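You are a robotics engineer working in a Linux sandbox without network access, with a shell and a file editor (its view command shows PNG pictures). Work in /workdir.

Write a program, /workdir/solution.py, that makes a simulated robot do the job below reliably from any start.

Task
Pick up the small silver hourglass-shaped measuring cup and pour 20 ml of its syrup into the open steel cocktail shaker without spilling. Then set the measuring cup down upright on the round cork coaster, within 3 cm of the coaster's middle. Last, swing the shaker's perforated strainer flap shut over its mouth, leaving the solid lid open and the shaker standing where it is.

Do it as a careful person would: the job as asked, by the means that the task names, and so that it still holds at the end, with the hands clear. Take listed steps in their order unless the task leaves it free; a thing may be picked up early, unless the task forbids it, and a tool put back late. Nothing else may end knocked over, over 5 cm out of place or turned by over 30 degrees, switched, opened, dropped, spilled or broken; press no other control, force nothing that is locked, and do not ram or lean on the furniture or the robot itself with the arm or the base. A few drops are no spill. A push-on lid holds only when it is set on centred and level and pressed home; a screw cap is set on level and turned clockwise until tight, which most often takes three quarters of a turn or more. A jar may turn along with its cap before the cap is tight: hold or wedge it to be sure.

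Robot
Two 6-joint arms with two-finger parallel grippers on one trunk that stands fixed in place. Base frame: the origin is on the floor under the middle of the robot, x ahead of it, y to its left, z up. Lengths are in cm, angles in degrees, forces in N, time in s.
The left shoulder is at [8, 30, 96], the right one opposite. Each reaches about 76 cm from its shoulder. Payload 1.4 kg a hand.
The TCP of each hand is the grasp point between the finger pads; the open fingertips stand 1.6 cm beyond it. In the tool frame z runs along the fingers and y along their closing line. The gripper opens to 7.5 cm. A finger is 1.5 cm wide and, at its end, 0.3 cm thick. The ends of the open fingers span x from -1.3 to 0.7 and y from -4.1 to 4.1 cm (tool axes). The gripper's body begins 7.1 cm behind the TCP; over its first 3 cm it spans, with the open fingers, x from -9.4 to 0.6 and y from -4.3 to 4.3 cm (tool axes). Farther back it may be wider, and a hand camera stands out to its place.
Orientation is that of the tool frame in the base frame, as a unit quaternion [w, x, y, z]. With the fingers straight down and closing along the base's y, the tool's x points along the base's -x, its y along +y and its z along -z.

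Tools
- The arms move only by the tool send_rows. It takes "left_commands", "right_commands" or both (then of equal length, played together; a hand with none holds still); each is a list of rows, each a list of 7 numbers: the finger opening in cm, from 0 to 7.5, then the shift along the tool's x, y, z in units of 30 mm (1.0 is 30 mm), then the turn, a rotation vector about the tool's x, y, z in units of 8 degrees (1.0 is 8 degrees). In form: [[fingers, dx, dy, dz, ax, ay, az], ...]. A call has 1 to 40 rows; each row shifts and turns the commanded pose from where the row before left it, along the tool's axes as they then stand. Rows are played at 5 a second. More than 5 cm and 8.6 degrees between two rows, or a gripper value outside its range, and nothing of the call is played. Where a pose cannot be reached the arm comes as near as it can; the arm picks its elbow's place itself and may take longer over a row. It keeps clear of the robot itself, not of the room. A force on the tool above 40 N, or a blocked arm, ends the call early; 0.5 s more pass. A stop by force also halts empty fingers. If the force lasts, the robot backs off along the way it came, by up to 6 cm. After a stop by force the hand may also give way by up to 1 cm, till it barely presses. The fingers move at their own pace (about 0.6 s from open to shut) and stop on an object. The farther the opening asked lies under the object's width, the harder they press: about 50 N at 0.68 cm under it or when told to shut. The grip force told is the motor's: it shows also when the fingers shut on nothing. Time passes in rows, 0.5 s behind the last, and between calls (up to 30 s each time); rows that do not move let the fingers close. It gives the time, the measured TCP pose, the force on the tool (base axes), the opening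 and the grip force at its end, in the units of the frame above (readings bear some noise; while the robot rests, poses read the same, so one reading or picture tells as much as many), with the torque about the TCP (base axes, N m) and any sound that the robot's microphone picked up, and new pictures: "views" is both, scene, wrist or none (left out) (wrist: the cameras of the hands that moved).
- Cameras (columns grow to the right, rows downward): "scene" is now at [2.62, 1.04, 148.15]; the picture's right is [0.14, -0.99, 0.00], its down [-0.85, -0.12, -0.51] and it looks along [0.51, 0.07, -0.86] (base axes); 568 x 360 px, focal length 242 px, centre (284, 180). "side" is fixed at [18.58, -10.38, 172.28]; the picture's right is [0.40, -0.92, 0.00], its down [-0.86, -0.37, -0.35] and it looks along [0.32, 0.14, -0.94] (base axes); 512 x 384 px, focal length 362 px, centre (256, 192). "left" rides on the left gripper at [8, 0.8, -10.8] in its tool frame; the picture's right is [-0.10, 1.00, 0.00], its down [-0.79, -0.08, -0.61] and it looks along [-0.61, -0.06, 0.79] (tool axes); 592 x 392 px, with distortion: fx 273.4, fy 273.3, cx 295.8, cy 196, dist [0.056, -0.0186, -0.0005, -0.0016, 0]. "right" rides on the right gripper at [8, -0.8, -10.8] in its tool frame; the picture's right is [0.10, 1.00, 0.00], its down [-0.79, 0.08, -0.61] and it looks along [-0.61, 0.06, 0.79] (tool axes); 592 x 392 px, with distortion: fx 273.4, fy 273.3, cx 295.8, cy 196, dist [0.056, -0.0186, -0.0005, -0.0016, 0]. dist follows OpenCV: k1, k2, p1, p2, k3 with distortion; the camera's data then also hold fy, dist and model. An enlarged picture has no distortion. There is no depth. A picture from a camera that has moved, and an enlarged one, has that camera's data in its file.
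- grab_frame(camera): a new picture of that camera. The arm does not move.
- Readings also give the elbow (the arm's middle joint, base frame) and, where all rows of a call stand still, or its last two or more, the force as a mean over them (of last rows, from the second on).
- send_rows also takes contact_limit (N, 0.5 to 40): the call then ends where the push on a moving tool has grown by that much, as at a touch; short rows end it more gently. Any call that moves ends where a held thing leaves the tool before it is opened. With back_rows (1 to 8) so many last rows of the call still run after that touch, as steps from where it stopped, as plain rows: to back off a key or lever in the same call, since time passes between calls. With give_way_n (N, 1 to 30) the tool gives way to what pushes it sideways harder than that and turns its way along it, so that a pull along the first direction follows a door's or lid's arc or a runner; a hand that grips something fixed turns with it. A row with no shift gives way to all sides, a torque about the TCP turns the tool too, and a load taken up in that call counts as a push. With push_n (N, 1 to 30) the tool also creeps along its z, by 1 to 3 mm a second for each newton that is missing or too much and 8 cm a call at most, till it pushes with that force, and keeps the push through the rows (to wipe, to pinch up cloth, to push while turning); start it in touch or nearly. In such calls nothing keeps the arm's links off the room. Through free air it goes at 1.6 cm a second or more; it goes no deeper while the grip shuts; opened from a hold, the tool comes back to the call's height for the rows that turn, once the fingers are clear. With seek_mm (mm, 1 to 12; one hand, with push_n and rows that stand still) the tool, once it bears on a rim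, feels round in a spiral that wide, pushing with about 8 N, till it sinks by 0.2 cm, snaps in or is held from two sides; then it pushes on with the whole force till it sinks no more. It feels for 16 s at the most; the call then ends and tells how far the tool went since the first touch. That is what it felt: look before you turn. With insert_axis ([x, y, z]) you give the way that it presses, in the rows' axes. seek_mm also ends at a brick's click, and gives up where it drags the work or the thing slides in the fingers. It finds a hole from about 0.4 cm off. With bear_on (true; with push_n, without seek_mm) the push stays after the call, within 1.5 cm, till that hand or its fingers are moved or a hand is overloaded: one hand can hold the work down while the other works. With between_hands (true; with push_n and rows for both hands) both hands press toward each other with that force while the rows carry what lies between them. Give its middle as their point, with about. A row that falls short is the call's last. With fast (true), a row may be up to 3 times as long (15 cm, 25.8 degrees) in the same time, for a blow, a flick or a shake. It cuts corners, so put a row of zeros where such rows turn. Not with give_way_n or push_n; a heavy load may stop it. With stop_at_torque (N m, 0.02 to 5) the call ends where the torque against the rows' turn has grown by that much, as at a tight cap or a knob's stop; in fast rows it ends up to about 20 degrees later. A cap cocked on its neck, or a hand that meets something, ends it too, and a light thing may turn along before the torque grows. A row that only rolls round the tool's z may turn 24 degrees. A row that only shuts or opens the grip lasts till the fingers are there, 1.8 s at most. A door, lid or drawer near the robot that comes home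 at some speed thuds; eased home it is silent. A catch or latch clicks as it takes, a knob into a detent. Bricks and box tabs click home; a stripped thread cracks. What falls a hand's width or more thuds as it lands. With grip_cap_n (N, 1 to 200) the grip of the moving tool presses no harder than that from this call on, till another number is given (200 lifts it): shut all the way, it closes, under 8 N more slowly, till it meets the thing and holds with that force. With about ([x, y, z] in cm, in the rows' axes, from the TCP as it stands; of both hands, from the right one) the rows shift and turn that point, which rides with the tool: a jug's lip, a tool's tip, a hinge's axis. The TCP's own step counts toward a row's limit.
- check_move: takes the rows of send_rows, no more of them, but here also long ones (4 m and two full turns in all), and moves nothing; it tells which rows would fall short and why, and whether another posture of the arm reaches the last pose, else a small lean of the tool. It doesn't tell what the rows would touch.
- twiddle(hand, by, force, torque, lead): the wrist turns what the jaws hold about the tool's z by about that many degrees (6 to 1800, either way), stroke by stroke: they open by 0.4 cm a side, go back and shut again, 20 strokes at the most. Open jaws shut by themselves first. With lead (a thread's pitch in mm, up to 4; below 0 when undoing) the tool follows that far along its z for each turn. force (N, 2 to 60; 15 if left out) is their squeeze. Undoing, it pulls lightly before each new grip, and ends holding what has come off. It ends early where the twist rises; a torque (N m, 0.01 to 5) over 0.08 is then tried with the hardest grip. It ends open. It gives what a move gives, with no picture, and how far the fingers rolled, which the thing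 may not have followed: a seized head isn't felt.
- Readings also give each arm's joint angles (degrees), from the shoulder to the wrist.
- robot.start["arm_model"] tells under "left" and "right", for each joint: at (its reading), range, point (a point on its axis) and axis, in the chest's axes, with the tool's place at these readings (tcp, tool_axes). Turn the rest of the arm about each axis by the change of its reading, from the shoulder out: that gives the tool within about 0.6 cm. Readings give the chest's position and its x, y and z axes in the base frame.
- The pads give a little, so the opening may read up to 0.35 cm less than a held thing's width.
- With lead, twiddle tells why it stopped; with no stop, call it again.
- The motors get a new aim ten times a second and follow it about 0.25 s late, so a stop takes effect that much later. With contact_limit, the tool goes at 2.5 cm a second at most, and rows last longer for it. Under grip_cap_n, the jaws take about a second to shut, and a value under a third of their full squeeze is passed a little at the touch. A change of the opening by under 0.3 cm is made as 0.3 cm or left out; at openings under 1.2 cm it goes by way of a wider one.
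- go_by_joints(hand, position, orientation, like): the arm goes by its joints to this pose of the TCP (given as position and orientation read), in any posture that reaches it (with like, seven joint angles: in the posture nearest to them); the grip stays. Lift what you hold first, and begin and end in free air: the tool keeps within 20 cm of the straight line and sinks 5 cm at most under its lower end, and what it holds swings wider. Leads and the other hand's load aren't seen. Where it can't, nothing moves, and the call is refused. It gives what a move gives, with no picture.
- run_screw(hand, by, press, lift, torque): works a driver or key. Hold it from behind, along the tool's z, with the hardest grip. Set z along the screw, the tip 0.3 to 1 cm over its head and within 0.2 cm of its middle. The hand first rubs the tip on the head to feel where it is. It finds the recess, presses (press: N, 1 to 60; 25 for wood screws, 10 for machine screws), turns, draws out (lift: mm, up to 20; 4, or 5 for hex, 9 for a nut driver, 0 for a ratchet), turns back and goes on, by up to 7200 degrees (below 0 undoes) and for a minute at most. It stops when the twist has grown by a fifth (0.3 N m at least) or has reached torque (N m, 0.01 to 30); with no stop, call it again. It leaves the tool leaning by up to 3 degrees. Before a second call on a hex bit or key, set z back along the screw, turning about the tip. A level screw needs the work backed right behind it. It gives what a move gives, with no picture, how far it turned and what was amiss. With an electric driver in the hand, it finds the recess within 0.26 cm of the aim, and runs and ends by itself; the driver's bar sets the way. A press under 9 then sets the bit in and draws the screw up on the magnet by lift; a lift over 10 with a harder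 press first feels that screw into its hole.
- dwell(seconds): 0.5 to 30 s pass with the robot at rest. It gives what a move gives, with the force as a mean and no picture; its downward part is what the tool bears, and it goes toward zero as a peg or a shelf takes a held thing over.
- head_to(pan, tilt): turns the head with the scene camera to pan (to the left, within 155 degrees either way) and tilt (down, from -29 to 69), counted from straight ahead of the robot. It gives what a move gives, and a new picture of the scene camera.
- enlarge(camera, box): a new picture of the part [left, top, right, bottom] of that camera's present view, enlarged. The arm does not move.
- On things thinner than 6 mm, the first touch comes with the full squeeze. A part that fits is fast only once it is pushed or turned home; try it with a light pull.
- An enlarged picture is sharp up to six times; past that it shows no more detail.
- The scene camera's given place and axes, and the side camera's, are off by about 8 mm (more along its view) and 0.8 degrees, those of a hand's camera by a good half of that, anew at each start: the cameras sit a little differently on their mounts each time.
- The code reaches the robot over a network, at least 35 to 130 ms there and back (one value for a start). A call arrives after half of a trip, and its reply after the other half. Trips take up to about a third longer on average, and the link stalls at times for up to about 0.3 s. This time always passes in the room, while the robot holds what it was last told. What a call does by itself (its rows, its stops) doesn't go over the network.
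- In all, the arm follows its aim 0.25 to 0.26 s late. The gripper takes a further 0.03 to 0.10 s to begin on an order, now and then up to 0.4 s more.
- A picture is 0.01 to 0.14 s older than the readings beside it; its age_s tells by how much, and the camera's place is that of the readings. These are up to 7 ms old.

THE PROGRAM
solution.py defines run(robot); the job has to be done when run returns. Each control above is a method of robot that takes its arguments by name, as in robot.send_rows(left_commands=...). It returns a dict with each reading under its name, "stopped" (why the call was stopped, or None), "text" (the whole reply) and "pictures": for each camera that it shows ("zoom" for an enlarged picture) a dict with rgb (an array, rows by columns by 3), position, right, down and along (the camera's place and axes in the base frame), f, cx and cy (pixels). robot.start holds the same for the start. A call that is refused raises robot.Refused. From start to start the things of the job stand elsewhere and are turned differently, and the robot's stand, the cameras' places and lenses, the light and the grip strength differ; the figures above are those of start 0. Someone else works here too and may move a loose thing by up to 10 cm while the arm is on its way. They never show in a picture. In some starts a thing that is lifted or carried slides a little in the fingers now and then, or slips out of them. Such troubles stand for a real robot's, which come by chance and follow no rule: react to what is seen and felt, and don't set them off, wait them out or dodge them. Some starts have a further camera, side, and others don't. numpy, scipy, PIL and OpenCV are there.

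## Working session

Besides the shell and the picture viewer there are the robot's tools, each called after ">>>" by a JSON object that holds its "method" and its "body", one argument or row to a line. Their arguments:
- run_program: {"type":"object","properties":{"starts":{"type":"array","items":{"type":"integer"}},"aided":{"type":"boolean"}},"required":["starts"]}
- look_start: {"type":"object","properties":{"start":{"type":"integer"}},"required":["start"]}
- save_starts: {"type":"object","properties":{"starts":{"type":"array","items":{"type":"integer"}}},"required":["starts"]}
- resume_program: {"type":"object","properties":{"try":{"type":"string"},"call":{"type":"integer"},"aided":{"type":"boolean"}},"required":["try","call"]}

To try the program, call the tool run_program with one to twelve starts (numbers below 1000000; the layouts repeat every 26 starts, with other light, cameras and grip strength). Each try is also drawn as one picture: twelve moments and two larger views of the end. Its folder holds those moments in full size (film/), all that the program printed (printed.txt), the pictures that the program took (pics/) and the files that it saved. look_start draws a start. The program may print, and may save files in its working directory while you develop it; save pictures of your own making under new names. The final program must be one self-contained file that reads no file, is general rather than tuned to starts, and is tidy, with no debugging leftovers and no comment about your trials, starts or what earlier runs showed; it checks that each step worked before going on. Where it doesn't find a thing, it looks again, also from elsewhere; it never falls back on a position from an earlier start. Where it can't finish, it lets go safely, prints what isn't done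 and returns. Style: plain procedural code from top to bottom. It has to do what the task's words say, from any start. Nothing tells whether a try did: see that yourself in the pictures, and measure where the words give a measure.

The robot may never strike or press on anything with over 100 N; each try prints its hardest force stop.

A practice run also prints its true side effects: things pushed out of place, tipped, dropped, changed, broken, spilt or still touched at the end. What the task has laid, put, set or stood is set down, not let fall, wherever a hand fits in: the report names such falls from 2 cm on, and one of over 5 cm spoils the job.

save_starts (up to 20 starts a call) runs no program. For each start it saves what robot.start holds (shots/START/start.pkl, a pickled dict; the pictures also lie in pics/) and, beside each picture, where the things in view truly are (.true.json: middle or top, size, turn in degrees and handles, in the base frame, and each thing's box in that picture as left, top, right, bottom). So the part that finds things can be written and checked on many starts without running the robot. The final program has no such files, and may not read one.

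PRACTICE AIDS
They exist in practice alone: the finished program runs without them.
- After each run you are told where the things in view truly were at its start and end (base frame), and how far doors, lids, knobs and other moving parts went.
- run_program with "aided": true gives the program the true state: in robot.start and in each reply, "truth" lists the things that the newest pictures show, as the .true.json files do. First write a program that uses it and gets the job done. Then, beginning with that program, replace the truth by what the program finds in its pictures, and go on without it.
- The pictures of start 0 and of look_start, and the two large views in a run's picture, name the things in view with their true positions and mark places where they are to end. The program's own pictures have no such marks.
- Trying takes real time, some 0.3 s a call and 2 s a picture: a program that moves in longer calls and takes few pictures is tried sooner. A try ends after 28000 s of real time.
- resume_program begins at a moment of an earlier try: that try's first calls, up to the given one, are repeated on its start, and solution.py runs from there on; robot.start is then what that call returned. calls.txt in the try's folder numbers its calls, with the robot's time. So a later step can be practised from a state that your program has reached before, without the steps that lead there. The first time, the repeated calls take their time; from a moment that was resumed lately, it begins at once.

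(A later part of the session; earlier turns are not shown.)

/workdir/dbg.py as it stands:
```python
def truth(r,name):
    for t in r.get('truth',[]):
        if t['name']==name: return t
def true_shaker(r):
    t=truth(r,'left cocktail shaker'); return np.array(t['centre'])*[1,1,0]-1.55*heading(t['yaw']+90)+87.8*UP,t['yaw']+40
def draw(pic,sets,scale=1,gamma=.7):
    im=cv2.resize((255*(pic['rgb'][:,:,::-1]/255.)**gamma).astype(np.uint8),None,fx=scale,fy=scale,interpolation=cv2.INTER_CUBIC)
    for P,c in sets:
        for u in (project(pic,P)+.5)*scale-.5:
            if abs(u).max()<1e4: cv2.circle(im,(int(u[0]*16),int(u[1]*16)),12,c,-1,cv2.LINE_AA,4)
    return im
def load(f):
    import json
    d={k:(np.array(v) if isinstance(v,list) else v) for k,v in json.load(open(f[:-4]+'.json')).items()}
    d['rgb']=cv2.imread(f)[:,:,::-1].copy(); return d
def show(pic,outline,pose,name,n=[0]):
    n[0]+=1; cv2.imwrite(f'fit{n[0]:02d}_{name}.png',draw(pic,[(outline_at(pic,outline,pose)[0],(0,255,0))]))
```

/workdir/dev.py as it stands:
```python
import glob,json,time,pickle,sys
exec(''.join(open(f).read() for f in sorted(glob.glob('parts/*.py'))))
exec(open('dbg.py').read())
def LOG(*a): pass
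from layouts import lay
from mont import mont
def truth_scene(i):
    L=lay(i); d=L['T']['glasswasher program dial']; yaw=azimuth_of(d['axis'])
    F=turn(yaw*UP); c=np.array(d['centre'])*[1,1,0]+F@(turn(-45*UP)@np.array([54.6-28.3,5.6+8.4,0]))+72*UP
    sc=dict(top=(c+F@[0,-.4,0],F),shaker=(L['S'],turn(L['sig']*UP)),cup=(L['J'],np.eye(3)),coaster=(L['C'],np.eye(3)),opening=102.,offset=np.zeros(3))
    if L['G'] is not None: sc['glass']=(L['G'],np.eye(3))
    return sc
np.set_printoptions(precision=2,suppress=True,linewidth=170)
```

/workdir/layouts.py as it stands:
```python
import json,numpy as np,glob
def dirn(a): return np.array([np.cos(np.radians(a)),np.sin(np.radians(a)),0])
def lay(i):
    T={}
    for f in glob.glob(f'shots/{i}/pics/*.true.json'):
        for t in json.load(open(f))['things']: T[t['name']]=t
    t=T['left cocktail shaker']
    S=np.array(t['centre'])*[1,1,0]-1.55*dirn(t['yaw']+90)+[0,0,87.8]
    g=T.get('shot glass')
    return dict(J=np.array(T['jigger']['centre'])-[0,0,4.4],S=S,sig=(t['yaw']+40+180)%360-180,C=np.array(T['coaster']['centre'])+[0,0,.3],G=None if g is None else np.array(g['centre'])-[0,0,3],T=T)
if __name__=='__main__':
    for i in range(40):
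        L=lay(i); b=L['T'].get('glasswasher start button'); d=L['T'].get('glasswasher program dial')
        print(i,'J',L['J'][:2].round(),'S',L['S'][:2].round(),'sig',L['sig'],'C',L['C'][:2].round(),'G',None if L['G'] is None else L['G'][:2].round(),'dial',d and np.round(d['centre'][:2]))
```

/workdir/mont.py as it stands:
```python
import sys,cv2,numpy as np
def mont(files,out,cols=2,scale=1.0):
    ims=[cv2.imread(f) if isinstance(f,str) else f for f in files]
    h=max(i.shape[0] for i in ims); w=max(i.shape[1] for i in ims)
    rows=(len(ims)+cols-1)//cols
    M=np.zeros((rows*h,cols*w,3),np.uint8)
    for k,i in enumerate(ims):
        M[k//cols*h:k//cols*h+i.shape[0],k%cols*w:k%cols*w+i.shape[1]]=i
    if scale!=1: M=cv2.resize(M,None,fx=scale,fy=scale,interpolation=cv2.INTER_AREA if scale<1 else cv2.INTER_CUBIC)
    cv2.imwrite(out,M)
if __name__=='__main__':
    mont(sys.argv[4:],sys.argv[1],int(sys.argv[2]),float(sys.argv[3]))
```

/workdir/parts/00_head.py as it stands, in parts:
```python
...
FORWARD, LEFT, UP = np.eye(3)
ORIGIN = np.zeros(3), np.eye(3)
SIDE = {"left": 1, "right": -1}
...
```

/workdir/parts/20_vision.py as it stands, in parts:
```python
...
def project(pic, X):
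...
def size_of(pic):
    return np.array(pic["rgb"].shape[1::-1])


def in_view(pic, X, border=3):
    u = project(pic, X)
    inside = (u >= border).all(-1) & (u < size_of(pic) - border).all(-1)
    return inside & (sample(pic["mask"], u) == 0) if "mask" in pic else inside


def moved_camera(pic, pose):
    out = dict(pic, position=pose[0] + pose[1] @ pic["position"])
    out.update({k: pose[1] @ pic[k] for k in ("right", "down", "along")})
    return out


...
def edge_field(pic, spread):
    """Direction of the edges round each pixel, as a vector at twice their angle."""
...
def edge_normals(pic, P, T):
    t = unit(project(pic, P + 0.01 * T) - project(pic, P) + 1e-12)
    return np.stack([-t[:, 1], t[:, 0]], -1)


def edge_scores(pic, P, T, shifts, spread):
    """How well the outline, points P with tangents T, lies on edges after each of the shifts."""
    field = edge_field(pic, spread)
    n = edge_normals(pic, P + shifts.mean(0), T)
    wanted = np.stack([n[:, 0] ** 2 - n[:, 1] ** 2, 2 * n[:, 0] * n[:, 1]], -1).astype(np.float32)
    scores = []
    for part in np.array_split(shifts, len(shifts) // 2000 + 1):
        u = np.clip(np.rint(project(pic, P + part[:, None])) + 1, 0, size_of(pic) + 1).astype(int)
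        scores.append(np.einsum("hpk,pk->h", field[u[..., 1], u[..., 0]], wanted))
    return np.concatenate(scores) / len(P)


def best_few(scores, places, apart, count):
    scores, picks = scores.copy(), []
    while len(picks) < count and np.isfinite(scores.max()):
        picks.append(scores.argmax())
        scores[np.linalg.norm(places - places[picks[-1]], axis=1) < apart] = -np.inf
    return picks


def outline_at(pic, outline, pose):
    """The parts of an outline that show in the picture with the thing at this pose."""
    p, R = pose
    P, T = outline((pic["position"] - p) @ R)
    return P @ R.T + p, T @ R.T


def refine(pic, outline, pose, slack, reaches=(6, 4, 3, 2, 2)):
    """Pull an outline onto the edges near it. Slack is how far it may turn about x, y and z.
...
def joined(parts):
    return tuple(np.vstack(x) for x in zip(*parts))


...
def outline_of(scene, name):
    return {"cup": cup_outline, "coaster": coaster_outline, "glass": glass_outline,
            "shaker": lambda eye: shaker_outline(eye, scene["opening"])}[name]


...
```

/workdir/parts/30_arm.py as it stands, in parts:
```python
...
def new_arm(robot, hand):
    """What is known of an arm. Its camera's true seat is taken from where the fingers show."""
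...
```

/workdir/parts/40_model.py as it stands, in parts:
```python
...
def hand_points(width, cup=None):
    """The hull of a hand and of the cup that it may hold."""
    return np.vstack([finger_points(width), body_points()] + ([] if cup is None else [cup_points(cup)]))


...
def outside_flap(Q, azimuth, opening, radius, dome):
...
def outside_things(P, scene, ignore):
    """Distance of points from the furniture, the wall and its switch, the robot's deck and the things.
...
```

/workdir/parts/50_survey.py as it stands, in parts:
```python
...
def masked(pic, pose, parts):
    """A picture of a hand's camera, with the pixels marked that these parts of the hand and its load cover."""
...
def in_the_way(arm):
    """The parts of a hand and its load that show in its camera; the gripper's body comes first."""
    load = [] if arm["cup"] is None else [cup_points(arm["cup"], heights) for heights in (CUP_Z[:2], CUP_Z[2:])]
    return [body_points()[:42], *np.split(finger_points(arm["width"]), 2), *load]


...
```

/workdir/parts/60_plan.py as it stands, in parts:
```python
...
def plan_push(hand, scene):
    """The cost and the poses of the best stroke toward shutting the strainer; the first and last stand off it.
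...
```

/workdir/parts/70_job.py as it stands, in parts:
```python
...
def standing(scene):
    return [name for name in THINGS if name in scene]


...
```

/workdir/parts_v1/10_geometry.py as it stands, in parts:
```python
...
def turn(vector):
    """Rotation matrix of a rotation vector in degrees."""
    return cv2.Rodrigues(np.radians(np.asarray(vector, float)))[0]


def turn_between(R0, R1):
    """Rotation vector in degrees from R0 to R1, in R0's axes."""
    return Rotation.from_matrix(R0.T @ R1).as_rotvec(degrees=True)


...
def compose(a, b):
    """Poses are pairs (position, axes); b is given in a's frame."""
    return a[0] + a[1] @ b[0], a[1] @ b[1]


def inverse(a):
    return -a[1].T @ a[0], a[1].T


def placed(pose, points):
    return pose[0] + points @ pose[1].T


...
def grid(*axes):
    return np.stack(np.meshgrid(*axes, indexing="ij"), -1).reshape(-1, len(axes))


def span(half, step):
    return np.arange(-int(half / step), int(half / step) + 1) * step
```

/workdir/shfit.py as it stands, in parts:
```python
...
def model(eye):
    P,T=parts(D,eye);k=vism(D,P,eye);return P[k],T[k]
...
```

View /workdir/v/a.png

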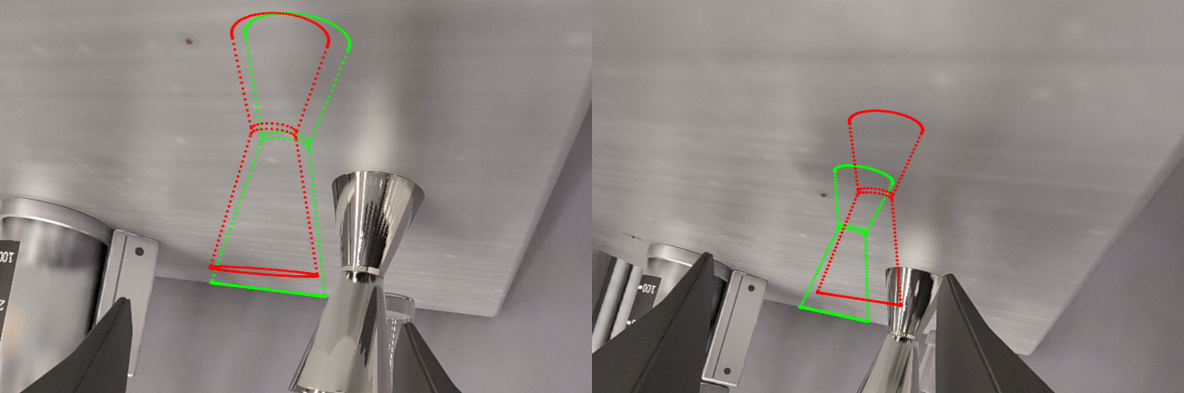

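```bash
cd /workdir && export OMP_NUM_THREADS=1; cat > t35.py <<'E'
from dev import *
import gzip
out=[]; sc=truth_scene(8)
for f in sys.argv[1:]:
    pic,pose,prior,tr,t=pickle.load(gzip.open(f))
    print(pic['f'],pic['position'],pic['along'],tr['jigger'])
    out.append(draw(pic,[(outline_at(pic,top_outline,sc['top'])[0],(0,255,0)),(outline_at(pic,shaker_outline,sc['shaker'])[0],(0,0,255)),(outline_at(pic,glass_outline,sc['glass'])[0],(255,0,0))]))
cv2.imwrite('v/a.png',np.hstack(out))
E
python3 t35.py runs/024_start8/sight2[47].pkl.gz; grep -n "true cup\| survey cup\|sight cup" runs/024_start8/log.txt | sed -n '18,42p'
```

```text
535.3 [28.48  8.   82.59] [0.91 0.39 0.14] {'name': 'jigger', 'centre': [49.5, 16.1, 76.4], 'size': [4.4, 4.2, 8.8], 'yaw': -33.0, 'tilt': 0, 'foot_top_z': [72.0, 80.8]}
455.9 [26.95  5.16 79.81] [0.92 0.38 0.05] {'name': 'jigger', 'centre': [51.2, 15.5, 76.4], 'size': [4.4, 4.2, 8.8], 'yaw': -32.0, 'tilt': 0, 'foot_top_z': [72.0, 80.8]}
71:74    true cup [71.6, -0.3, 98.6] 60
76:79    true cup [72.0, 0.0, 99.7] 67
78:79    true cup [72.0, 0.0, 99.7] 67
84:86    true cup [72.0, 0.0, 100.0] 69
91:101    true cup [48.7, 16.2, 83.0] 15
115:124 survey cup [49.13 16.01 72.7 ] 0.68
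125:133 survey cup [54.99  6.99 72.7 ] 0.19
126:133 survey cup [49.13 12.72 72.7 ] 0.20
130:133    true cup [49.5, 16.1, 76.4] 0
131:133 sight cup [-3.5  -1.36  0.75] 0.52 lean [ 1.9  -2.15] #24
134:144    true cup [49.5, 16.1, 76.4] 0
135:144 sight cup [-0.18  1.18 -0.87] 0.41 lean [ 0.29 -3.14] #25
138:148    true cup [49.5, 16.1, 76.4] 0
139:148 sight cup [ 1.11 -0.19 -1.55] 0.59 lean [-1.08 -4.16] #26
152:169 survey cup [48.35 15.03 71.04] 0.72
159:178 survey cup [35.19  9.96 71.04] 0.21
160:178 survey cup [48.37 15.04 71.04] 0.45
164:178    true cup [51.2, 15.5, 76.4] 0
165:178 sight cup [3.11 1.77 1.2 ] 0.46 lean [-0.97 -4.18] #27
171:190    true cup [51.2, 15.5, 76.4] 0
172:190 sight cup [ 0.35  0.18 -1.33] 0.46 lean [-2.04 -4.53] #28
178:197    true cup [51.8, 15.2, 76.4] 0
179:197 sight cup [0.82 1.21 0.95] 0.15 lean [-1.57 -4.78] #29
187:205 survey cup [51.96 15.01 70.91] 0.70
193:211 survey cup [51.93 14.99 70.91] 0.69
```

View /workdir/v/a.png

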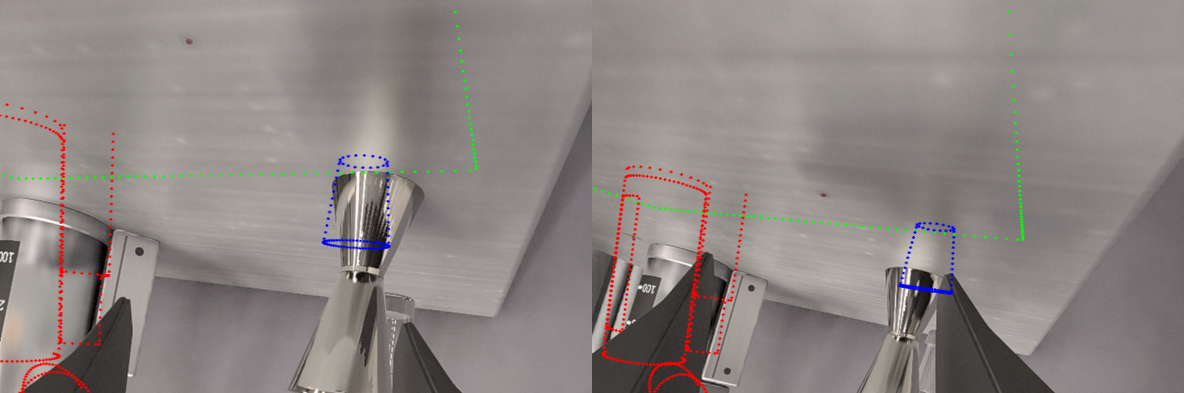

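```bash
cd /workdir && export OMP_NUM_THREADS=1; cat > t36.py <<'E'
from dev import *
import gzip
from scipy.optimize import least_squares
sc=truth_scene(8)
pic,pose,prior,tr,t=pickle.load(gzip.open('runs/024_start8/sight24.pkl.gz'))
tool=prior[3]; c=np.array([49.5,16.1,72.])
corner=placed(sc['top'],np.array([27,23,0.]))
g=sc['glass'][0]; s=sc['shaker'][0]
X=np.array([c+3.45*UP,c,corner,g+6*UP]); U=np.array([[362,275],[377,183],[495,317],[388,299.]])
def res(x):
    T=compose(compose(tool,(x[:3],turn(x[3:]))),inverse(tool))
    return np.r_[(project(moved_camera(pic,T),X)-U).ravel(),x[:3]*.5,x[3:]*.1]
def whole(eye):
    P=[];
    for n,o in ('top',top_outline),('shaker',shaker_outline),('cup',cup_outline):
        ps=(c,np.eye(3)) if n=='cup' else sc[n]
        a,b=o(placed(inverse(ps),eye)); P.append((placed(ps,a),b@ps[1].T))
    return joined(P)
print(project(pic,X))
U[3]=[392,322]
U=U[:3];X=X[:3]
r=least_squares(res,np.zeros(6)); print(r.x,r.fun)
T=compose(compose(tool,(r.x[:3],turn(r.x[3:]))),inverse(tool))
p,q=refine(pic,whole,inverse(T),[8,8,8],(30,25,20,16,12,8,6,4,3,2))
E=compose(inverse(tool),compose(inverse(p),tool)); print(q,'tool err (tool axes)',E[0],turn_between(np.eye(3),E[1]),'base',tool[1]@E[0],tool[1]@turn_between(np.eye(3),E[1]))
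st=pickle.load(open('shots/8/start.pkl','rb')); v=st['pictures']['right']; c=sc['cup'][0]
cv2.imwrite('v/a.png',np.hstack([draw(pic,[(outline_at(pic,whole,p)[0],(0,255,0))]) , draw(v,[(outline_at(v,whole,ORIGIN)[0],(0,255,0)),(outline_at(v,coaster_outline,sc['coaster'])[0],(0,255,0))])]))
E
sed -i 's/^cv2.imwrite/c0=c; c=np.array([49.5,16.1,72.]); A=draw(pic,[(outline_at(pic,whole,p)[0],(0,255,0))]); c=c0\ncv2.imwrite/; s/np.hstack(\[draw(pic,\[(outline_at(pic,whole,p)\[0\],(0,255,0))\]) ,/np.hstack([A,/' t36.py; python3 t36.py; grep -n "right" runs/024_start8/pics/*right*.json | head -2 | cut -c1-200
```

```text
[[272.95 117.29]
 [279.41  23.57]
 [476.18 170.08]
 [355.43 244.01]]
[ 2.32 -3.73  5.37 -0.64  9.16 -7.57] [-0.1  -0.25  0.06  0.22  0.03 -0.03  1.16 -1.87  2.68 -0.06  0.92 -0.76]
0.4987146604234177 tool err (tool axes) [ 2.92 -4.17  3.24] [ 0.26  9.19 -6.21] base [ 2.69 -3.39 -4.2 ] [-8.33  6.7   2.98]
1:{"position": [31.88, -30.94, 99.28], "right": [-0.0977, 0.9952, 0.0057], "down": [0.7782, 0.0728, 0.6238], "along": [0.6204, 0.0654, -0.7815], "f": 273.4, "cx": 295.8, "cy": 196.0, "fy": 273.3, "disTraceback (most recent call last):
  File "/workdir/t36.py", line 28, in <module>
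    cv2.imwrite('v/a.png',np.hstack([A, draw(v,[(outline_at(v,whole,ORIGIN)[0],(0,255,0)),(outline_at(v,coaster_outline,sc['coaster'])[0],(0,255,0))])]))
                          ~~~~~~~~~^^^^^^^^^^^^^^^^^^^^^^^^^^^^^^^^^^^^^^^^^^^^^^^^^^^^^^^^^^^^^^^^^^^^^^^^^^^^^^^^^^^^^^^^^^^^^^^^^^^^^^^^^^^^^^^^^^^^^
    return _nx.concatenate(arrs, 1, dtype=dtype, casting=casting)
           ~~~~~~~~~~~~~~~^^^^^^^^^^^^^^^^^^^^^^^^^^^^^^^^^^^^^^^
ValueError: all the input array dimensions except for the concatenation axis must match exactly, but along dimension 0, the array at index 0 has size 393 and the array at index 1 has size 392
```

View /workdir/v/a.png

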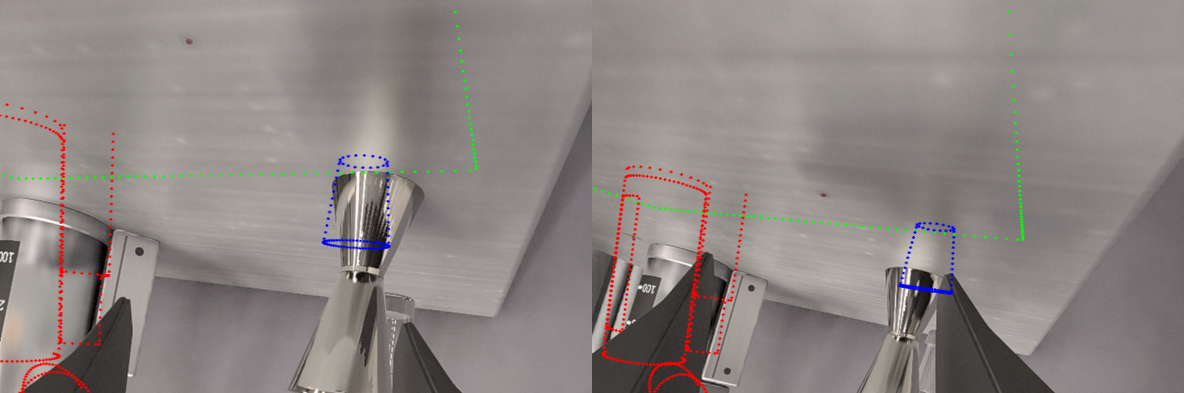

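```bash
cd /workdir && export OMP_NUM_THREADS=1; python3 - <<'E'
import pickle,json
st=pickle.load(open('shots/8/start.pkl','rb')); print(st.keys())
m=st['arm_model']
for k,v in m.items():
    if k in('left','right'):
        print(k)
        for kk,vv in v.items(): print('  ',kk,vv)
    else: print(k,v)
for s in 0,5,8,30:
    st=pickle.load(open('shots/%d/start.pkl'%s,'rb')); print(st['right_joint angles'],st['right_position'],st['left_joint angles'],st['left_position'],st['chest position'])
E
```

```text
dict_keys(['stopped', 'text', 'time', 'left_position', 'left_orientation', 'left_contact_force', 'left_wrist_torque', 'left_gripper_width', 'left_finger_force', 'left_joint angles', 'left_elbow', 'right_position', 'right_orientation', 'right_contact_force', 'right_wrist_torque', 'right_gripper_width', 'right_finger_force', 'right_joint angles', 'right_elbow', 'chest position', 'chest axes', 'head pan, tilt', 'pictures', 'arm_model'])
left
   at [0.26, 26.64, 0.0, 93.31, 59.77, 89.58, -0.23]
   range [[-148.0, 173.0], [-88.0, 118.0], [0.0, 0.0], [2.0, 175.0], [-88.0, 88.0], [2.0, 178.0], [-118.0, 118.0]]
   point [[6.0, 30.0, -4.09], [8.0, 29.99, 0.0], [8.0, 29.99, 0.0], [19.84, 29.94, 23.6], [44.06, 29.83, 16.56], [48.05, 29.81, 9.18], [44.11, 29.8, 5.63]]
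   axis [[0.0, 0.0, -1.0], [0.0045, 1.0, 0.0], [0.0, 0.0, 0.0], [0.0045, 1.0, 0.0], [0.0045, 1.0, 0.0], [1.0, -0.0045, 0.0048], [-0.0048, 0.0073, 1.0]]
   slides [False, False, False, False, False, False, False]
   tcp [39.78, 29.75, -7.49]
   tool_axes [[-1.0, 0.0085, -0.0048], [0.0085, 0.9999, -0.0072], [0.0048, -0.0073, -1.0]]
right
   at [-0.31, 26.28, 0.0, 93.32, 59.61, 89.54, -0.39]
   range [[-148.0, 173.0], [-88.0, 118.0], [0.0, 0.0], [2.0, 175.0], [-88.0, 88.0], [2.0, 178.0], [-118.0, 118.0]]
   point [[6.0, -30.0, -4.09], [8.0, -30.01, 0.0], [8.0, -30.01, 0.0], [19.69, -30.07, 23.67], [43.95, -30.2, 16.79], [48.01, -30.23, 9.44], [44.11, -30.18, 5.86]]
   axis [[0.0, 0.0, 1.0], [0.0054, 1.0, 0.0], [0.0, 0.0, 0.0], [0.0054, 1.0, 0.0], [0.0054, 1.0, 0.0], [-0.9999, 0.0054, -0.0138], [0.0139, 0.0079, -0.9999]]
   slides [False, False, False, False, False, False, False]
   tcp [39.89, -30.08, -7.3]
   tool_axes [[-0.9999, -0.0015, -0.0139], [-0.0016, 1.0, 0.0079], [0.0139, 0.0079, -0.9999]]
[0.1, 26.7, 0.0, 93.3, 59.7, 89.7, -0.4] [39.81, -29.87, 88.49] [-0.4, 26.7, 0.0, 93.2, 59.9, 90.0, -0.3] [39.81, 30.28, 88.55] [-0.01, 0.01, 95.99]
[0.0, 26.8, 0.0, 93.4, 60.0, 89.6, -0.3] [39.63, -29.9, 88.45] [-0.3, 26.6, 0.0, 93.3, 59.9, 89.6, -0.3] [39.72, 30.04, 88.52] [-0.0, -0.02, 96.02]
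[-0.3, 26.3, 0.0, 93.3, 59.6, 89.5, -0.4] [39.89, -30.08, 88.69] [0.3, 26.6, 0.0, 93.3, 59.8, 89.6, -0.2] [39.79, 29.75, 88.52] [0.01, -0.0, 96.0]
[-0.2, 26.7, 0.0, 93.2, 59.8, 89.6, -0.3] [39.81, -30.05, 88.5] [0.0, 26.7, 0.0, 93.1, 59.8, 90.4, -0.3] [39.87, 30.16, 88.56] [0.01, -0.0, 96.0]
```

```bash
cd /workdir && export OMP_NUM_THREADS=1; cat > t37.py <<'E'
from dev import *
import gzip,re
def twists(model,q):
    """joint axes & points at readings q (base frame), tool pose"""
    T=(np.array([0,0,96.]),np.eye(3)); A=[];P=[]
    for a,p,at,qq in zip(map(np.array,model['axis']),map(np.array,model['point']),model['at'],q):
        A.append(T[1]@a);P.append(placed(T,p)); R=turn(a*(qq-at)); T=compose(T,(p-R@p,R))
    k=[0,1,3,4,5,6]
    return np.array(A)[k],np.array(P)[k],compose(T,(np.array(model['tcp']),np.array(model['tool_axes']).T))
def data(d):
    out={'left':[],'right':[]}
    for l in open(d+'/log.txt'):
        if ' rows ' in l:
            hand={'l':'left','r':'right'}[l.split()[2]]; q=np.array(re.search(r'q \[(.*?)\]',l).group(1).split(),float)
        if ' sight ' in l:
            name=l.split()[2]; qual=float(re.search(r'\] ([\d.]+) lean',l).group(1)); n=int(l.split('#')[1])
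            pic,pose,prior,tr,t=pickle.load(gzip.open(d+'/sight%02d.pkl.gz'%n))
            if name=='cup': j=tr['jigger']; true=(np.array(j['centre'])-4.4*UP,np.eye(3))
            else: p,a=true_shaker({'truth':list(tr.values())}); true=(p,turn(a*UP))
            out[hand].append((name,qual,q,pose,true,n))
    return out
if __name__=='__main__':
  for d in sys.argv[1:]:
    s=int(d.split('start')[1]); st=pickle.load(open('shots/%d/start.pkl'%s,'rb'))
    for hand,D in data(d).items():
        m=st['arm_model'][hand]; J=[];y=[]
        D=[x for x in D if x[1]>(.6 if x[0]=='cup' else .5)]
        if len(D)<3: continue
        for name,qual,q,pose,true,n in D:
            A,P,T=twists(m,q); X=pose[0]+(5*UP if name=='cup' else 0)
            w=turn_between(np.eye(3),true[1]@pose[1].T)
            J+= list(np.radians(np.cross(A,X-P)).T/.3)+list(A.T[:2]/1.); y+=list((placed(true,placed(inverse(pose),X))-X)/.3)+list(w[:2]/1.)
        J=np.array(J);y=np.array(y); dq=np.linalg.solve(J.T@J+np.eye(6)/16,J.T@y)
        r=(y-J@dq).reshape(-1,5)*[.3,.3,.3,1,1]; y=y.reshape(-1,5)*[.3,.3,.3,1,1]
        A,P,T=twists(m,m['at'])
        print(s,hand[0],len(D),'dq',dq.round(1),'raw',np.sqrt((y**2).mean(0)),'res',np.sqrt((r**2).mean(0)),'home',(np.radians(np.cross(A,T[0]-P)).T@dq).round(1),(A.T@dq).round(1))
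E
python3 t37.py runs/023_start* runs/024_start{3,6,8,11,15,19,21}
```

```text
1 l 8 dq [ 0.4 -1.5  1.5 -1.3  0.2 -4.5] raw [0.59 0.22 0.55 2.91 3.81] res [0.33 0.23 0.19 1.08 0.62] home [-0.1  0.1  0.2] [ 0.2 -1.2 -4.9]
1 r 6 dq [-0.4  0.5  0.9 -2.   0.4  2.1] raw [0.29 0.32 0.43 2.35 1.19] res [0.19 0.08 0.18 1.73 0.87] home [ 0.2 -0.2 -0.8] [-0.4 -0.5 -2.5]
13 l 9 dq [-0.4 -2.4  3.1 -2.5 -1.9  1.6] raw [0.9  0.6  1.23 3.45 2.12] res [0.78 0.57 0.17 1.17 1.45] home [-0.3 -0.4  0.1] [-1.8 -1.8  2. ]
13 r 7 dq [-0.  -0.8  3.1 -4.5 -0.6 -4.7] raw [0.31 0.28 0.21 2.7  5.75] res [0.19 0.11 0.27 2.28 0.93] home [ 0.3 -0.2 -1. ] [ 0.6 -2.3  4.7]
3 l 10 dq [ 0.1  1.3 -1.4  1.5  0.7 -0.8] raw [0.29 0.3  0.75 1.92 1.07] res [0.12 0.17 0.2  1.05 0.74] home [-0.   0.2 -0.1] [ 0.7  1.4 -0.9]
3 r 4 dq [-0.7 -0.7  1.4 -2.2 -1.9  0.6] raw [0.17 0.26 0.4  2.9  0.18] res [0.21 0.1  0.19 1.09 0.24] home [ 0.2  0.2 -0.3] [ 1.9 -1.4 -1.4]
9 l 9 dq [-1.   1.3 -1.1  1.6 -1.4  0.1] raw [0.2  0.69 0.92 1.7  2.08] res [0.26 0.41 0.22 1.28 0.9 ] home [-0.3  0.2 -0.3] [-1.3  1.9  1.1]
9 r 6 dq [-1.   0.5 -0.  -0.1 -2.4 -2.1] raw [0.12 0.27 0.4  1.85 0.79] res [0.11 0.12 0.13 0.68 0.49] home [-0.  -0.  -0.3] [2.4 0.4 1.1]
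3 l 10 dq [ 0.2  0.6 -1.1  2.1  0.9 -1.1] raw [0.37 0.42 0.64 2.12 1.4 ] res [0.25 0.26 0.13 0.66 0.69] home [-0.4  0.2  0.2] [ 0.9  1.6 -1.3]
3 r 5 dq [-1.  -0.5  2.8 -4.6 -2.3  1. ] raw [0.24 0.19 0.4  3.53 1.4 ] res [0.25 0.12 0.15 1.42 1.47] home [ 0.5  0.2 -1. ] [ 2.3 -2.4 -1.9]
6 l 7 dq [-1.   2.4 -2.9  3.3 -1.2  0.3] raw [0.62 0.69 1.61 1.66 2.79] res [0.26 0.58 0.14 0.56 0.43] home [-0.1  0.2 -0.1] [-1.2  2.8  1.2]
8 l 10 dq [-0.3  1.6 -2.2  2.6 -0.3 -3.3] raw [0.48 0.36 0.73 2.92 1.35] res [0.09 0.2  0.09 0.6  0.57] home [-0.1  0.3  0.1] [-0.3  1.9 -3. ]
11 l 7 dq [-0.9  1.3 -1.8  2.6 -1.1 -0.1] raw [0.4  0.52 0.78 1.36 2.76] res [0.22 0.12 0.24 1.33 1.57] home [-0.3  0.2  0.1] [-1.1  2.1  0.7]
11 r 6 dq [ 0.1 -1.5  2.7 -2.6 -0.6 -1.8] raw [0.49 0.25 0.7  0.66 2.21] res [0.31 0.23 0.22 0.52 0.58] home [-0.2  0.1 -0.3] [ 0.6 -1.4  1.9]
15 l 6 dq [-0.8  1.4 -1.9  2.4 -1.6 -3.3] raw [0.58 0.46 0.79 3.1  1.78] res [0.23 0.27 0.22 0.71 0.64] home [-0.2  0.3  0. ] [-1.6  2.  -2.5]
15 r 3 dq [ 1.  -0.5  1.2 -2.2  0.7 -3.9] raw [0.37 0.28 0.47 2.22 2.76] res [0.04 0.15 0.02 0.54 0.78] home [ 0.3  0.1 -0.3] [-0.7 -1.5  4.9]
19 l 7 dq [-0.1  0.5 -0.4  0.5  0.4 -0.6] raw [0.21 0.23 0.32 0.5  0.64] res [0.12 0.13 0.08 0.41 0.51] home [-0.   0.2 -0.1] [ 0.4  0.5 -0.6]
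19 r 3 dq [ 0.8 -0.9  1.4 -2.   1.3  0.8] raw [0.35 0.28 0.69 1.53 0.98] res [0.08 0.13 0.07 0.49 0.37] home [ 0.2  0.2 -0.2] [-1.3 -1.4 -0. ]
21 l 7 dq [-0.  -0.3  1.1 -1.9 -0.7 -0.9] raw [0.17 0.23 0.46 0.3  1.25] res [0.13 0.23 0.21 0.54 0.46] home [ 0.2 -0.1 -0.4] [-0.7 -1.1 -0.9]
21 r 5 dq [ 1.1  0.6 -1.   1.2  3.6 -0.3] raw [0.21 0.42 0.62 3.22 1.55] res [0.07 0.14 0.14 0.71 0.89] home [-0.  -0.4  0.1] [-3.6  0.7  1.4]
```

```bash
cd /workdir && export OMP_NUM_THREADS=1
cat > t38.py <<'E'
from dev import *
def scene_outline(scene):
    def outline(eye):
        return joined([outline_at({"position": eye}, top_outline if name=='top' else outline_of(scene, name), scene[name]) for name in ("top", *standing(scene))])
    return outline
def thinned(pic,P,T,cell):
    seen=in_view(pic,P); P,T=P[seen],T[seen]
    k=np.unique(project(pic,P)//cell,axis=0,return_index=True)[1]
    return P[k],T[k]
def calib(pic,tool,scene):
    P,T=scene_outline(scene)(pic['position'])
    k=np.unique(project(pic,P)//6,axis=0,return_index=True)[1]; P,T=P[k],T[k]
    keep=(P-pic['position'])@pic['along']>5; P,T=P[keep],T[keep]
    W=grid(span(14,2),span(14,2),[0.]); G=[];S=[]
    ws=grid(*[span(14,1.5)]*3); ws=ws[np.linalg.norm(ws,axis=1)<16]
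    Rs=Rotation.from_rotvec(-ws,degrees=True).as_matrix()
    field=edge_field(pic,3.5)
    Q=tool[0]+(P-tool[0])@Rs.transpose(0,2,1)
    n=edge_normals(pic,P,T); wanted = np.stack([n[:, 0] ** 2 - n[:, 1] ** 2, 2 * n[:, 0] * n[:, 1]], -1).astype(np.float32)
    u = np.clip(np.rint(project(pic, Q)) + 1, 0, size_of(pic) + 1).astype(int)
    sc=np.einsum("hpk,pk->h", field[u[..., 1], u[..., 0]], wanted)/len(P)
    fits=[]
    for i in best_few(sc,ws,3.5,6):
        pose=(tool[0]-Rs[i]@tool[0],Rs[i])
        fits.append(refine(pic,lambda eye:(P,T),pose,[3,3,3],(12,9,6,4,3,2,2)))
    return sorted(fits,key=lambda f:-f[1]),(P,T)
for s in map(int,sys.argv[1:]):
    st=pickle.load(open('shots/%d/start.pkl'%s,'rb')); sc=truth_scene(s%26); out=[]
    class R: start=st
    for hand in SIDE:
        t=time.time(); arm=new_arm(R,hand); pic=masked(moved_camera(arm['view'],compose(arm['pose'],arm['seat'])),arm['pose'],in_the_way(arm))
        fits,PT=calib(pic,arm['pose'],sc); pose,q=fits[0]; E=inverse(pose)
        other=[f[1] for f in fits if np.linalg.norm(turn_between(f[0][1],pose[1]))>2]
        print(s,hand[0],'w',turn_between(np.eye(3),E[1]).round(1),'tcp',(placed(E,arm['pose'][0])-arm['pose'][0]).round(1),'q %.2f/%.2f'%(q,max(other+[0])),'n',in_view(pic,placed(pose,PT[0])).sum(),end=' | ')
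        out.append(draw(pic,[(placed(pose,PT[0]),(0,255,0))]))
    print(flush=True); cv2.imwrite('v/cal%d.png'%s,np.hstack(out))
E
(python3 t38.py $(seq 0 19) > o1.txt & python3 t38.py $(seq 20 39) > o2.txt; wait); cat o1.txt o2.txt
```

```text
0 l w [-2.8  1.5  2.4] tcp [-0.7 -0.   0.2] q 0.36/0.20 n 122 | 0 r w [-0.4  0.4 -0.4] tcp [-0.5  0.2  0.2] q 0.42/0.39 n 155 | 
1 l w [ 0.6 -2.2 -4.4] tcp [0.2 0.9 0.2] q 0.54/0.43 n 207 | 1 r w [-1.8  0.4 -2.1] tcp [-0.3 -0.2  0.4] q 0.42/0.21 n 139 | 
2 l w [-0.9  2.6 -0.7] tcp [-0.3 -0.1 -0.2] q 0.66/0.32 n 250 | 2 r w [ 0.   1.9 -2.5] tcp [-0.1 -0.4  0.5] q 0.39/0.21 n 182 | 
3 l w [ 1.5  0.3 -0.9] tcp [-0.2  0.1 -0.2] q 0.54/0.45 n 224 | 3 r w [ 1.8 -1.7 -0.6] tcp [ 0.4 -0.3 -0.2] q 0.36/0.26 n 151 | 
4 l w [-1.5  2.7  0.7] tcp [-0.1  0.3  0.2] q 0.68/0.31 n 238 | 4 r w [-1.8  1.1 -1.5] tcp [-0.2 -0.3  0.2] q 0.37/0.19 n 162 | 
5 l w [0.1 0.8 6.7] tcp [0.1 0.1 0.1] q 0.59/0.00 n 292 | 5 r w [-1.3 -2.5 -2.8] tcp [-0.2 -0.2  0.4] q 0.22/0.21 n 80 | 
6 l w [0.1 2.3 1.6] tcp [-0.  -0.1  0.2] q 0.38/0.31 n 201 | 6 r w [ 1.3 -0.7  1.3] tcp [-0.2  0.1 -0.1] q 0.30/0.26 n 131 | 
7 l w [-1.4 -2.2  1.1] tcp [-0.   0.3 -0.6] q 0.38/0.32 n 185 | 7 r w [-2.   0.1  1.2] tcp [-0.4  0.2  0.1] q 0.27/0.19 n 114 | 
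8 l w [ 0.1  1.2 -2.8] tcp [-0.1  0.1 -0. ] q 0.44/0.31 n 146 | 8 r w [2.2 9.3 1.8] tcp [-0.3 -0.4  0.3] q 0.43/0.33 n 170 | 
9 l w [-0.7  1.2  0.7] tcp [-0.4 -0.  -0.1] q 0.48/0.36 n 185 | 9 r w [1.4 0.4 1.3] tcp [ 0.  -0.4  0.2] q 0.48/0.30 n 207 | 
10 l w [ 0.4 -1.5  0. ] tcp [0.  0.5 0.2] q 0.54/0.29 n 205 | 10 r w [1.8 0.3 1.3] tcp [-0.2 -0.3  0.5] q 0.35/0.24 n 167 | 
11 l w [-0.8  1.1  0.7] tcp [-0.   0.1 -0.1] q 0.61/0.00 n 195 | 11 r w [ 0.5 -3.1  1. ] tcp [-0.5  0.1  0.2] q 0.51/0.31 n 219 | 
12 l w [ 1.3  0.9 -3.7] tcp [-0.1  0.3 -0. ] q 0.60/0.29 n 262 | 12 r w [-0.1 -3.7 -1.2] tcp [-0.5  0.2 -0. ] q 0.29/0.17 n 118 | 
13 l w [-1.7 -3.6  2.6] tcp [-0.   0.3  0.1] q 0.62/0.46 n 233 | 13 r w [-0.5 -1.9  4.5] tcp [-0.  -0.5  0.5] q 0.41/0.19 n 171 | 
14 l w [ 1.8  2.8 -3.2] tcp [-0.1  0.3  0.1] q 0.51/0.30 n 182 | 14 r w [-1.1 -2.1  0.8] tcp [-0.4 -0.2  0.5] q 0.54/0.21 n 215 | 
15 l w [-1.2  1.7 -2.9] tcp [-0.   0.4  0.2] q 0.68/0.43 n 235 | 15 r w [ 0.8 -2.6  4. ] tcp [ 0.2 -0.2 -0. ] q 0.46/0.36 n 182 | 
16 l w [-1.7 -0.7 -1.3] tcp [ 0.   0.4 -0.1] q 0.40/0.30 n 136 | 16 r w [ 0.3 -5.  -0. ] tcp [-0.1 -0.3  0.3] q 0.48/0.32 n 203 | 
17 l w [-2.6  3.4  3.1] tcp [-0.1  0.1  0.2] q 0.59/0.35 n 249 | 17 r w [-0.9  1.3 -1.6] tcp [-0.2 -0.2  0.3] q 0.44/0.28 n 173 | 
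18 l w [-3.   1.  -0.9] tcp [-0.2  0.2 -0.4] q 0.30/0.21 n 157 | 18 r w [ 2.9 -0.7 -4.8] tcp [ 0.1 -0.4  0. ] q 0.36/0.28 n 173 | 
19 l w [ 0.2 -0.5 -0.2] tcp [-0.2  0.1 -0.2] q 0.56/0.36 n 230 | 19 r w [-0.1 -2.   0.4] tcp [ 0.4 -0.6  0.2] q 0.24/0.17 n 86 | 
20 l w [-1.1 -0.6 -5. ] tcp [-0.1  0.7  0.1] q 0.60/0.26 n 225 | 20 r w [ 0.5  0.2 -5.3] tcp [-0.3 -0.   0.3] q 0.50/0.31 n 180 | 
21 l w [-0.  -1.1  0.4] tcp [ 0.2 -0.2  0. ] q 0.40/0.35 n 185 | 21 r w [-3.4 -0.3  0.7] tcp [-0.5  0.2  0.1] q 0.33/0.25 n 130 | 
22 l w [ 1.3 -0.7 -0. ] tcp [-0.1  0.2  0.1] q 0.57/0.35 n 246 | 22 r w [-0.8 -3.   0.3] tcp [ 0.1 -0.3 -0.2] q 0.34/0.30 n 164 | 
23 l w [ 0.3 -2.   1.3] tcp [ 0.1  0.4 -0.1] q 0.38/0.22 n 108 | 23 r w [-0.9 -1.1  3.5] tcp [ 0.  -0.4  0.3] q 0.47/0.30 n 202 | 
24 l w [ 1.6 -1.6 -2.7] tcp [ 0.1  0.2 -0. ] q 0.44/0.34 n 145 | 24 r w [ 0.3  2.6 -0. ] tcp [-0.4  0.2  0.3] q 0.38/0.30 n 156 | 
25 l w [ 0.1 -0.1  0.9] tcp [-0.2  0.  -0.1] q 0.46/0.34 n 202 | 25 r w [ 1.6 -2.1  0.7] tcp [-0.  -0.3 -0.1] q 0.30/0.17 n 111 | 
26 l w [-3.2  1.4  2.4] tcp [-0.1  0.4 -0.1] q 0.34/0.18 n 120 | 26 r w [0.6 1.4 0.3] tcp [ 0.1 -0.3 -0.1] q 0.39/0.28 n 147 | 
27 l w [ 1.5 -2.4 -4.4] tcp [0.1 0.4 0.1] q 0.53/0.21 n 216 | 27 r w [-2.1  0.1 -3.1] tcp [-0.6  0.1  0.5] q 0.40/0.38 n 147 | 
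28 l w [-0.8  2.6 -0.6] tcp [-0.2  0.1 -0.2] q 0.60/0.46 n 239 | 28 r w [-0.4  1.2 -2.9] tcp [-0.2 -0.2  0.5] q 0.35/0.17 n 169 | 
29 l w [ 1.4  1.4 -1.1] tcp [0.1 0.2 0.1] q 0.44/0.27 n 222 | 29 r w [ 2.2 -1.3 -0. ] tcp [ 0.6 -0.4 -0.2] q 0.41/0.28 n 162 | 
30 l w [-1.6  2.   0.7] tcp [-0.1  0.3 -0.1] q 0.59/0.32 n 221 | 30 r w [-1.8  0.5 -1.1] tcp [-0.4 -0.1  0.3] q 0.47/0.21 n 189 | 
31 l w [-0.   0.9  6.7] tcp [ 0.1  0.1 -0. ] q 0.54/0.42 n 247 | 31 r w [-1.3 -2.2 -2.9] tcp [-0.2 -0.1  0.3] q 0.24/0.13 n 91 | 
32 l w [-0.7  2.1  1.4] tcp [-0.1 -0.  -0. ] q 0.50/0.34 n 218 | 32 r w [ 2.  -0.9  1.4] tcp [-0.2  0.1 -0.4] q 0.34/0.32 n 138 | 
33 l w [-0.1 -1.1  1.9] tcp [ 0.  0. -0.] q 0.37/0.29 n 177 | 33 r w [-2.3  0.1  1.1] tcp [-0.5  0.2  0.1] q 0.25/0.24 n 116 | 
34 l w [ 0.2  2.6 -3.5] tcp [0.7 0.4 0.4] q 0.40/0.26 n 148 | 34 r w [1.8 9.2 1.7] tcp [-0.4 -0.2  0.3] q 0.37/0.30 n 148 | 
35 l w [-0.7  1.4  1. ] tcp [-0.4  0.   0. ] q 0.49/0.37 n 179 | 35 r w [ 1.5 -0.   1.5] tcp [ 0.1 -0.5  0.2] q 0.52/0.32 n 206 | 
36 l w [ 0.5 -1.4  0. ] tcp [0.  0.4 0.3] q 0.54/0.37 n 203 | 36 r w [1.8 0.6 1.5] tcp [-0.1 -0.4  0.4] q 0.34/0.19 n 156 | 
37 l w [-0.7  0.8  1. ] tcp [-0.2 -0.1 -0.2] q 0.53/0.50 n 179 | 37 r w [ 0.6 -3.1  1.2] tcp [-0.6  0.3  0. ] q 0.50/0.35 n 226 | 
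38 l w [ 1.3  1.  -3.7] tcp [-0.1  0.3 -0.1] q 0.49/0.33 n 216 | 38 r w [ 0.2 -3.2 -0.3] tcp [-0.3  0.1 -0.3] q 0.30/0.20 n 130 | 
39 l w [-1.7 -3.7  2.5] tcp [-0.1  0.4  0.1] q 0.75/0.43 n 288 | 39 r w [-1.  -2.6  4.2] tcp [-0.4 -0.1  0.5] q 0.35/0.32 n 146 | 
```

```bash
cd /workdir && grep -n " 31[5-9]\.\| 32[0-6]\." runs/024_start8/calls.txt; ls runs/024_start8 | grep -v "fit\|pkl"; grep " rows " runs/024_start8/log.txt | awk '$1>=316 && $1<=326' | cut -c1-400; ls runs/024_start8/film
```

```text
235:235 316.4 s send_rows
236:236 318.5 s send_rows
237:237 319.9 s send_rows
238:238 321.2 s send_rows
239:239 325.6 s send_rows
calls.txt
film
film.png
log.txt
pics
printed.txt
solution.py
316 rows l 5 [72.55  8.71 97.23] F [ 8.8 -0.8  0. ] w 0.00 q [15. 57.  0. 48.  7. 82. 23.] 
318 rows l 8 [71.46  7.06 99.41] F [-7.4  3.3 -2.1] w 0.00 q [18. 61.  0. 31. 24. 85. -1.] 
320 rows l 4 [71.68  6.87 99.3 ] F [-0.2  0.2  2.2] w 0.00 q [18. 61.  0. 31. 23. 86. -1.] 
321 rows l 4 [71.93  7.01 99.2 ] F [-1.1 -0.1  2.6] w 0.00 q [18. 61.  0. 32. 22. 86. -1.] 
326 rows l 19 [69.02 14.12 94.46] F [ 8.8 -1.4 -0.8] w 0.00 q [10. 48.  0. 66.  6. 79. 21.] 
00_0s.png
01_26s.png
02_60s.png
03_86s.png
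04_112s.png
05_143s.png
06_178s.png
07_224s.png
08_285s.png
09_360s.png
10_451s.png
11_537s.png
```

```bash
cd /workdir && export OMP_NUM_THREADS=1; cat > t39.py <<'E'
from t37 import *
st=pickle.load(open('shots/8/start.pkl','rb')); m=st['arm_model']['left']; sc=truth_scene(8); sc.pop('cup')
dq=np.array([-0.3,1.6,0,-2.2,2.6,-0.3,-3.3])
for q,op in ([15,57,0,48,7,82,23],70),([18,61,0,31,24,85,-1],65),([18,61,0,32,22,86,-1],65):
    A,P,T0=twists(m,np.array(q)); A,P,T=twists(m,np.array(q)+dq); H=hand_points(0); W=placed(T,H); s=dict(sc,opening=op)
    print(T0[0],T[0],T[1][:,2],T[1][:,0])
    Q=placed(inverse(sc['shaker']),W)
    for n,g in ('lid',outside_flap(Q,100,103,3.5,1.2)),('str',outside_flap(Q,0,op,3.2,0)),('all',outside_things(W,s,())): print('  ',n,g.min().round(2),H[g.argmin()])
c,poses,end=plan_push('left',sc); print(c,end,DBG)
for p in poses: print(p[0],p[1][:,2],p[1][:,0])
E
python3 t39.py
```

```text
[72.34  8.08 97.22] [72.41  8.59 96.07] [ 0.84 -0.37 -0.4 ] [-0.5  -0.21 -0.84]
   lid 1.37 [ 0.8  -0.86 -6.4 ]
   str 0.77 [ 0.8  -0.47  0.  ]
   all 0.77 [ 0.8  -0.47  0.  ]
[71.59  7.25 99.47] [71.56  7.82 98.41] [ 0.81 -0.36 -0.47] [-0.42  0.21 -0.88]
   lid 3.37 [ 0.8  -1.75 -4.5 ]
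   str 1.64 [ 0.8  -0.47  0.  ]
   all 1.64 [ 0.8  -0.47  0.  ]
[72.02  7.42 99.38] [72.    7.98 98.31] [ 0.82 -0.34 -0.45] [-0.4   0.21 -0.89]
   lid 3.36 [ 0.8  -1.75 -4.5 ]
   str 1.87 [ 0.8  -0.47  0.  ]
   all 1.87 [ 0.8  -0.47  0.  ]Traceback (most recent call last):
  File "/workdir/t39.py", line 9, in <module>
    c,poses,end=plan_push('left',sc); print(c,end,DBG)
                                                  ^^^
NameError: name 'DBG' is not defined
```

```bash
cd /workdir && grep -c "reach" runs/02[34]_start*/log.txt | tr '\n' ' '; grep -h "heard" runs/02[34]_start*/log.txt | cut -c1-250 | head; grep -h "reach" runs/024_start24/log.txt | cut -c90-500 | head -3; grep -l "out of reach" runs/*/printed.txt | head
```

```text
runs/023_start1/log.txt:0 runs/023_start13/log.txt:0 runs/023_start3/log.txt:0 runs/023_start9/log.txt:0 runs/024_start11/log.txt:0 runs/024_start15/log.txt:0 runs/024_start19/log.txt:0 runs/024_start21/log.txt:0 runs/024_start24/log.txt:4 runs/024_start3/log.txt:0 runs/024_start6/log.txt:0 runs/024_start8/log.txt:0 356 rows r 2 [70.92  2.26 88.78] F [ 0.6 -1.6  2.4] w 0.00 q [25. 69.  0. 45.  6. 98. 79.]  heard: thud
387 rows r 2 [67.1  -0.58 88.71] F [ 2.7 -0.1  1.2] w 0.00 q [17. 64.  0. 52.  5. 66. 59.]  heard: thud
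361 rows l 4 [56.5   5.18 89.44] F [ 0.6 -0.3  2.9] w 0.03 q [ 27.  32.   0. 105.  -8. 106.  87.]  heard: thud
353 rows l 2 [67.44  9.26 89.35] F [-1.5  0.4 -1. ] w 0.00 q [  7.  66.   0.  45.  15.  32. -32.]  heard: thud
309 rows l 2 [63.49 11.25 89.42] F [1.1 0.4 2.8] w 0.00 q [ 28.  48.   0.  76.   7. 115. -56.]  heard: thud
262 rows r 2 [46.53  1.33 89.35] F [-0.4 -0.7  1.9] w 0.00 q [ 24.  37.   0.  91.  24.  32. -84.]  heard: thud
365 rows l 2 [56.69  5.27 89.43] F [-3.1  0.   0.9] w 0.00 q [ 26.  34.   0.  94.   9. 104.  90.]  heard: thud
261 rows r 2 [63.1  -8.78 88.9 ] F [ 0.1 -1.   1.9] w 0.00 q [16. 46.  0. 76.  6. 79. 17.]  heard: thud
526 rows r 2 [69.42  6.79 93.75] F [-8.8 -4.8  2.9] w 0.00 q [ 26.  65.   0.  54. -14.  88.  76.]  heard: thud
. -14.]  left hand out of reach, approached as far as the arm can: row 3 (row 3: the arm is stretched; short by 0.9 cm and 0.0 degrees)
. -14.]  left hand out of reach, approached as far as the arm can: row 1 (row 1: the arm is stretched; short by 0.4 cm and 0.0 degrees)
. -14.]  left hand out of reach, approached as far as the arm can: row 1 (row 1: the arm is stretched; short by 0.4 cm and 0.0 degrees)
runs/012_start3/printed.txt
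```

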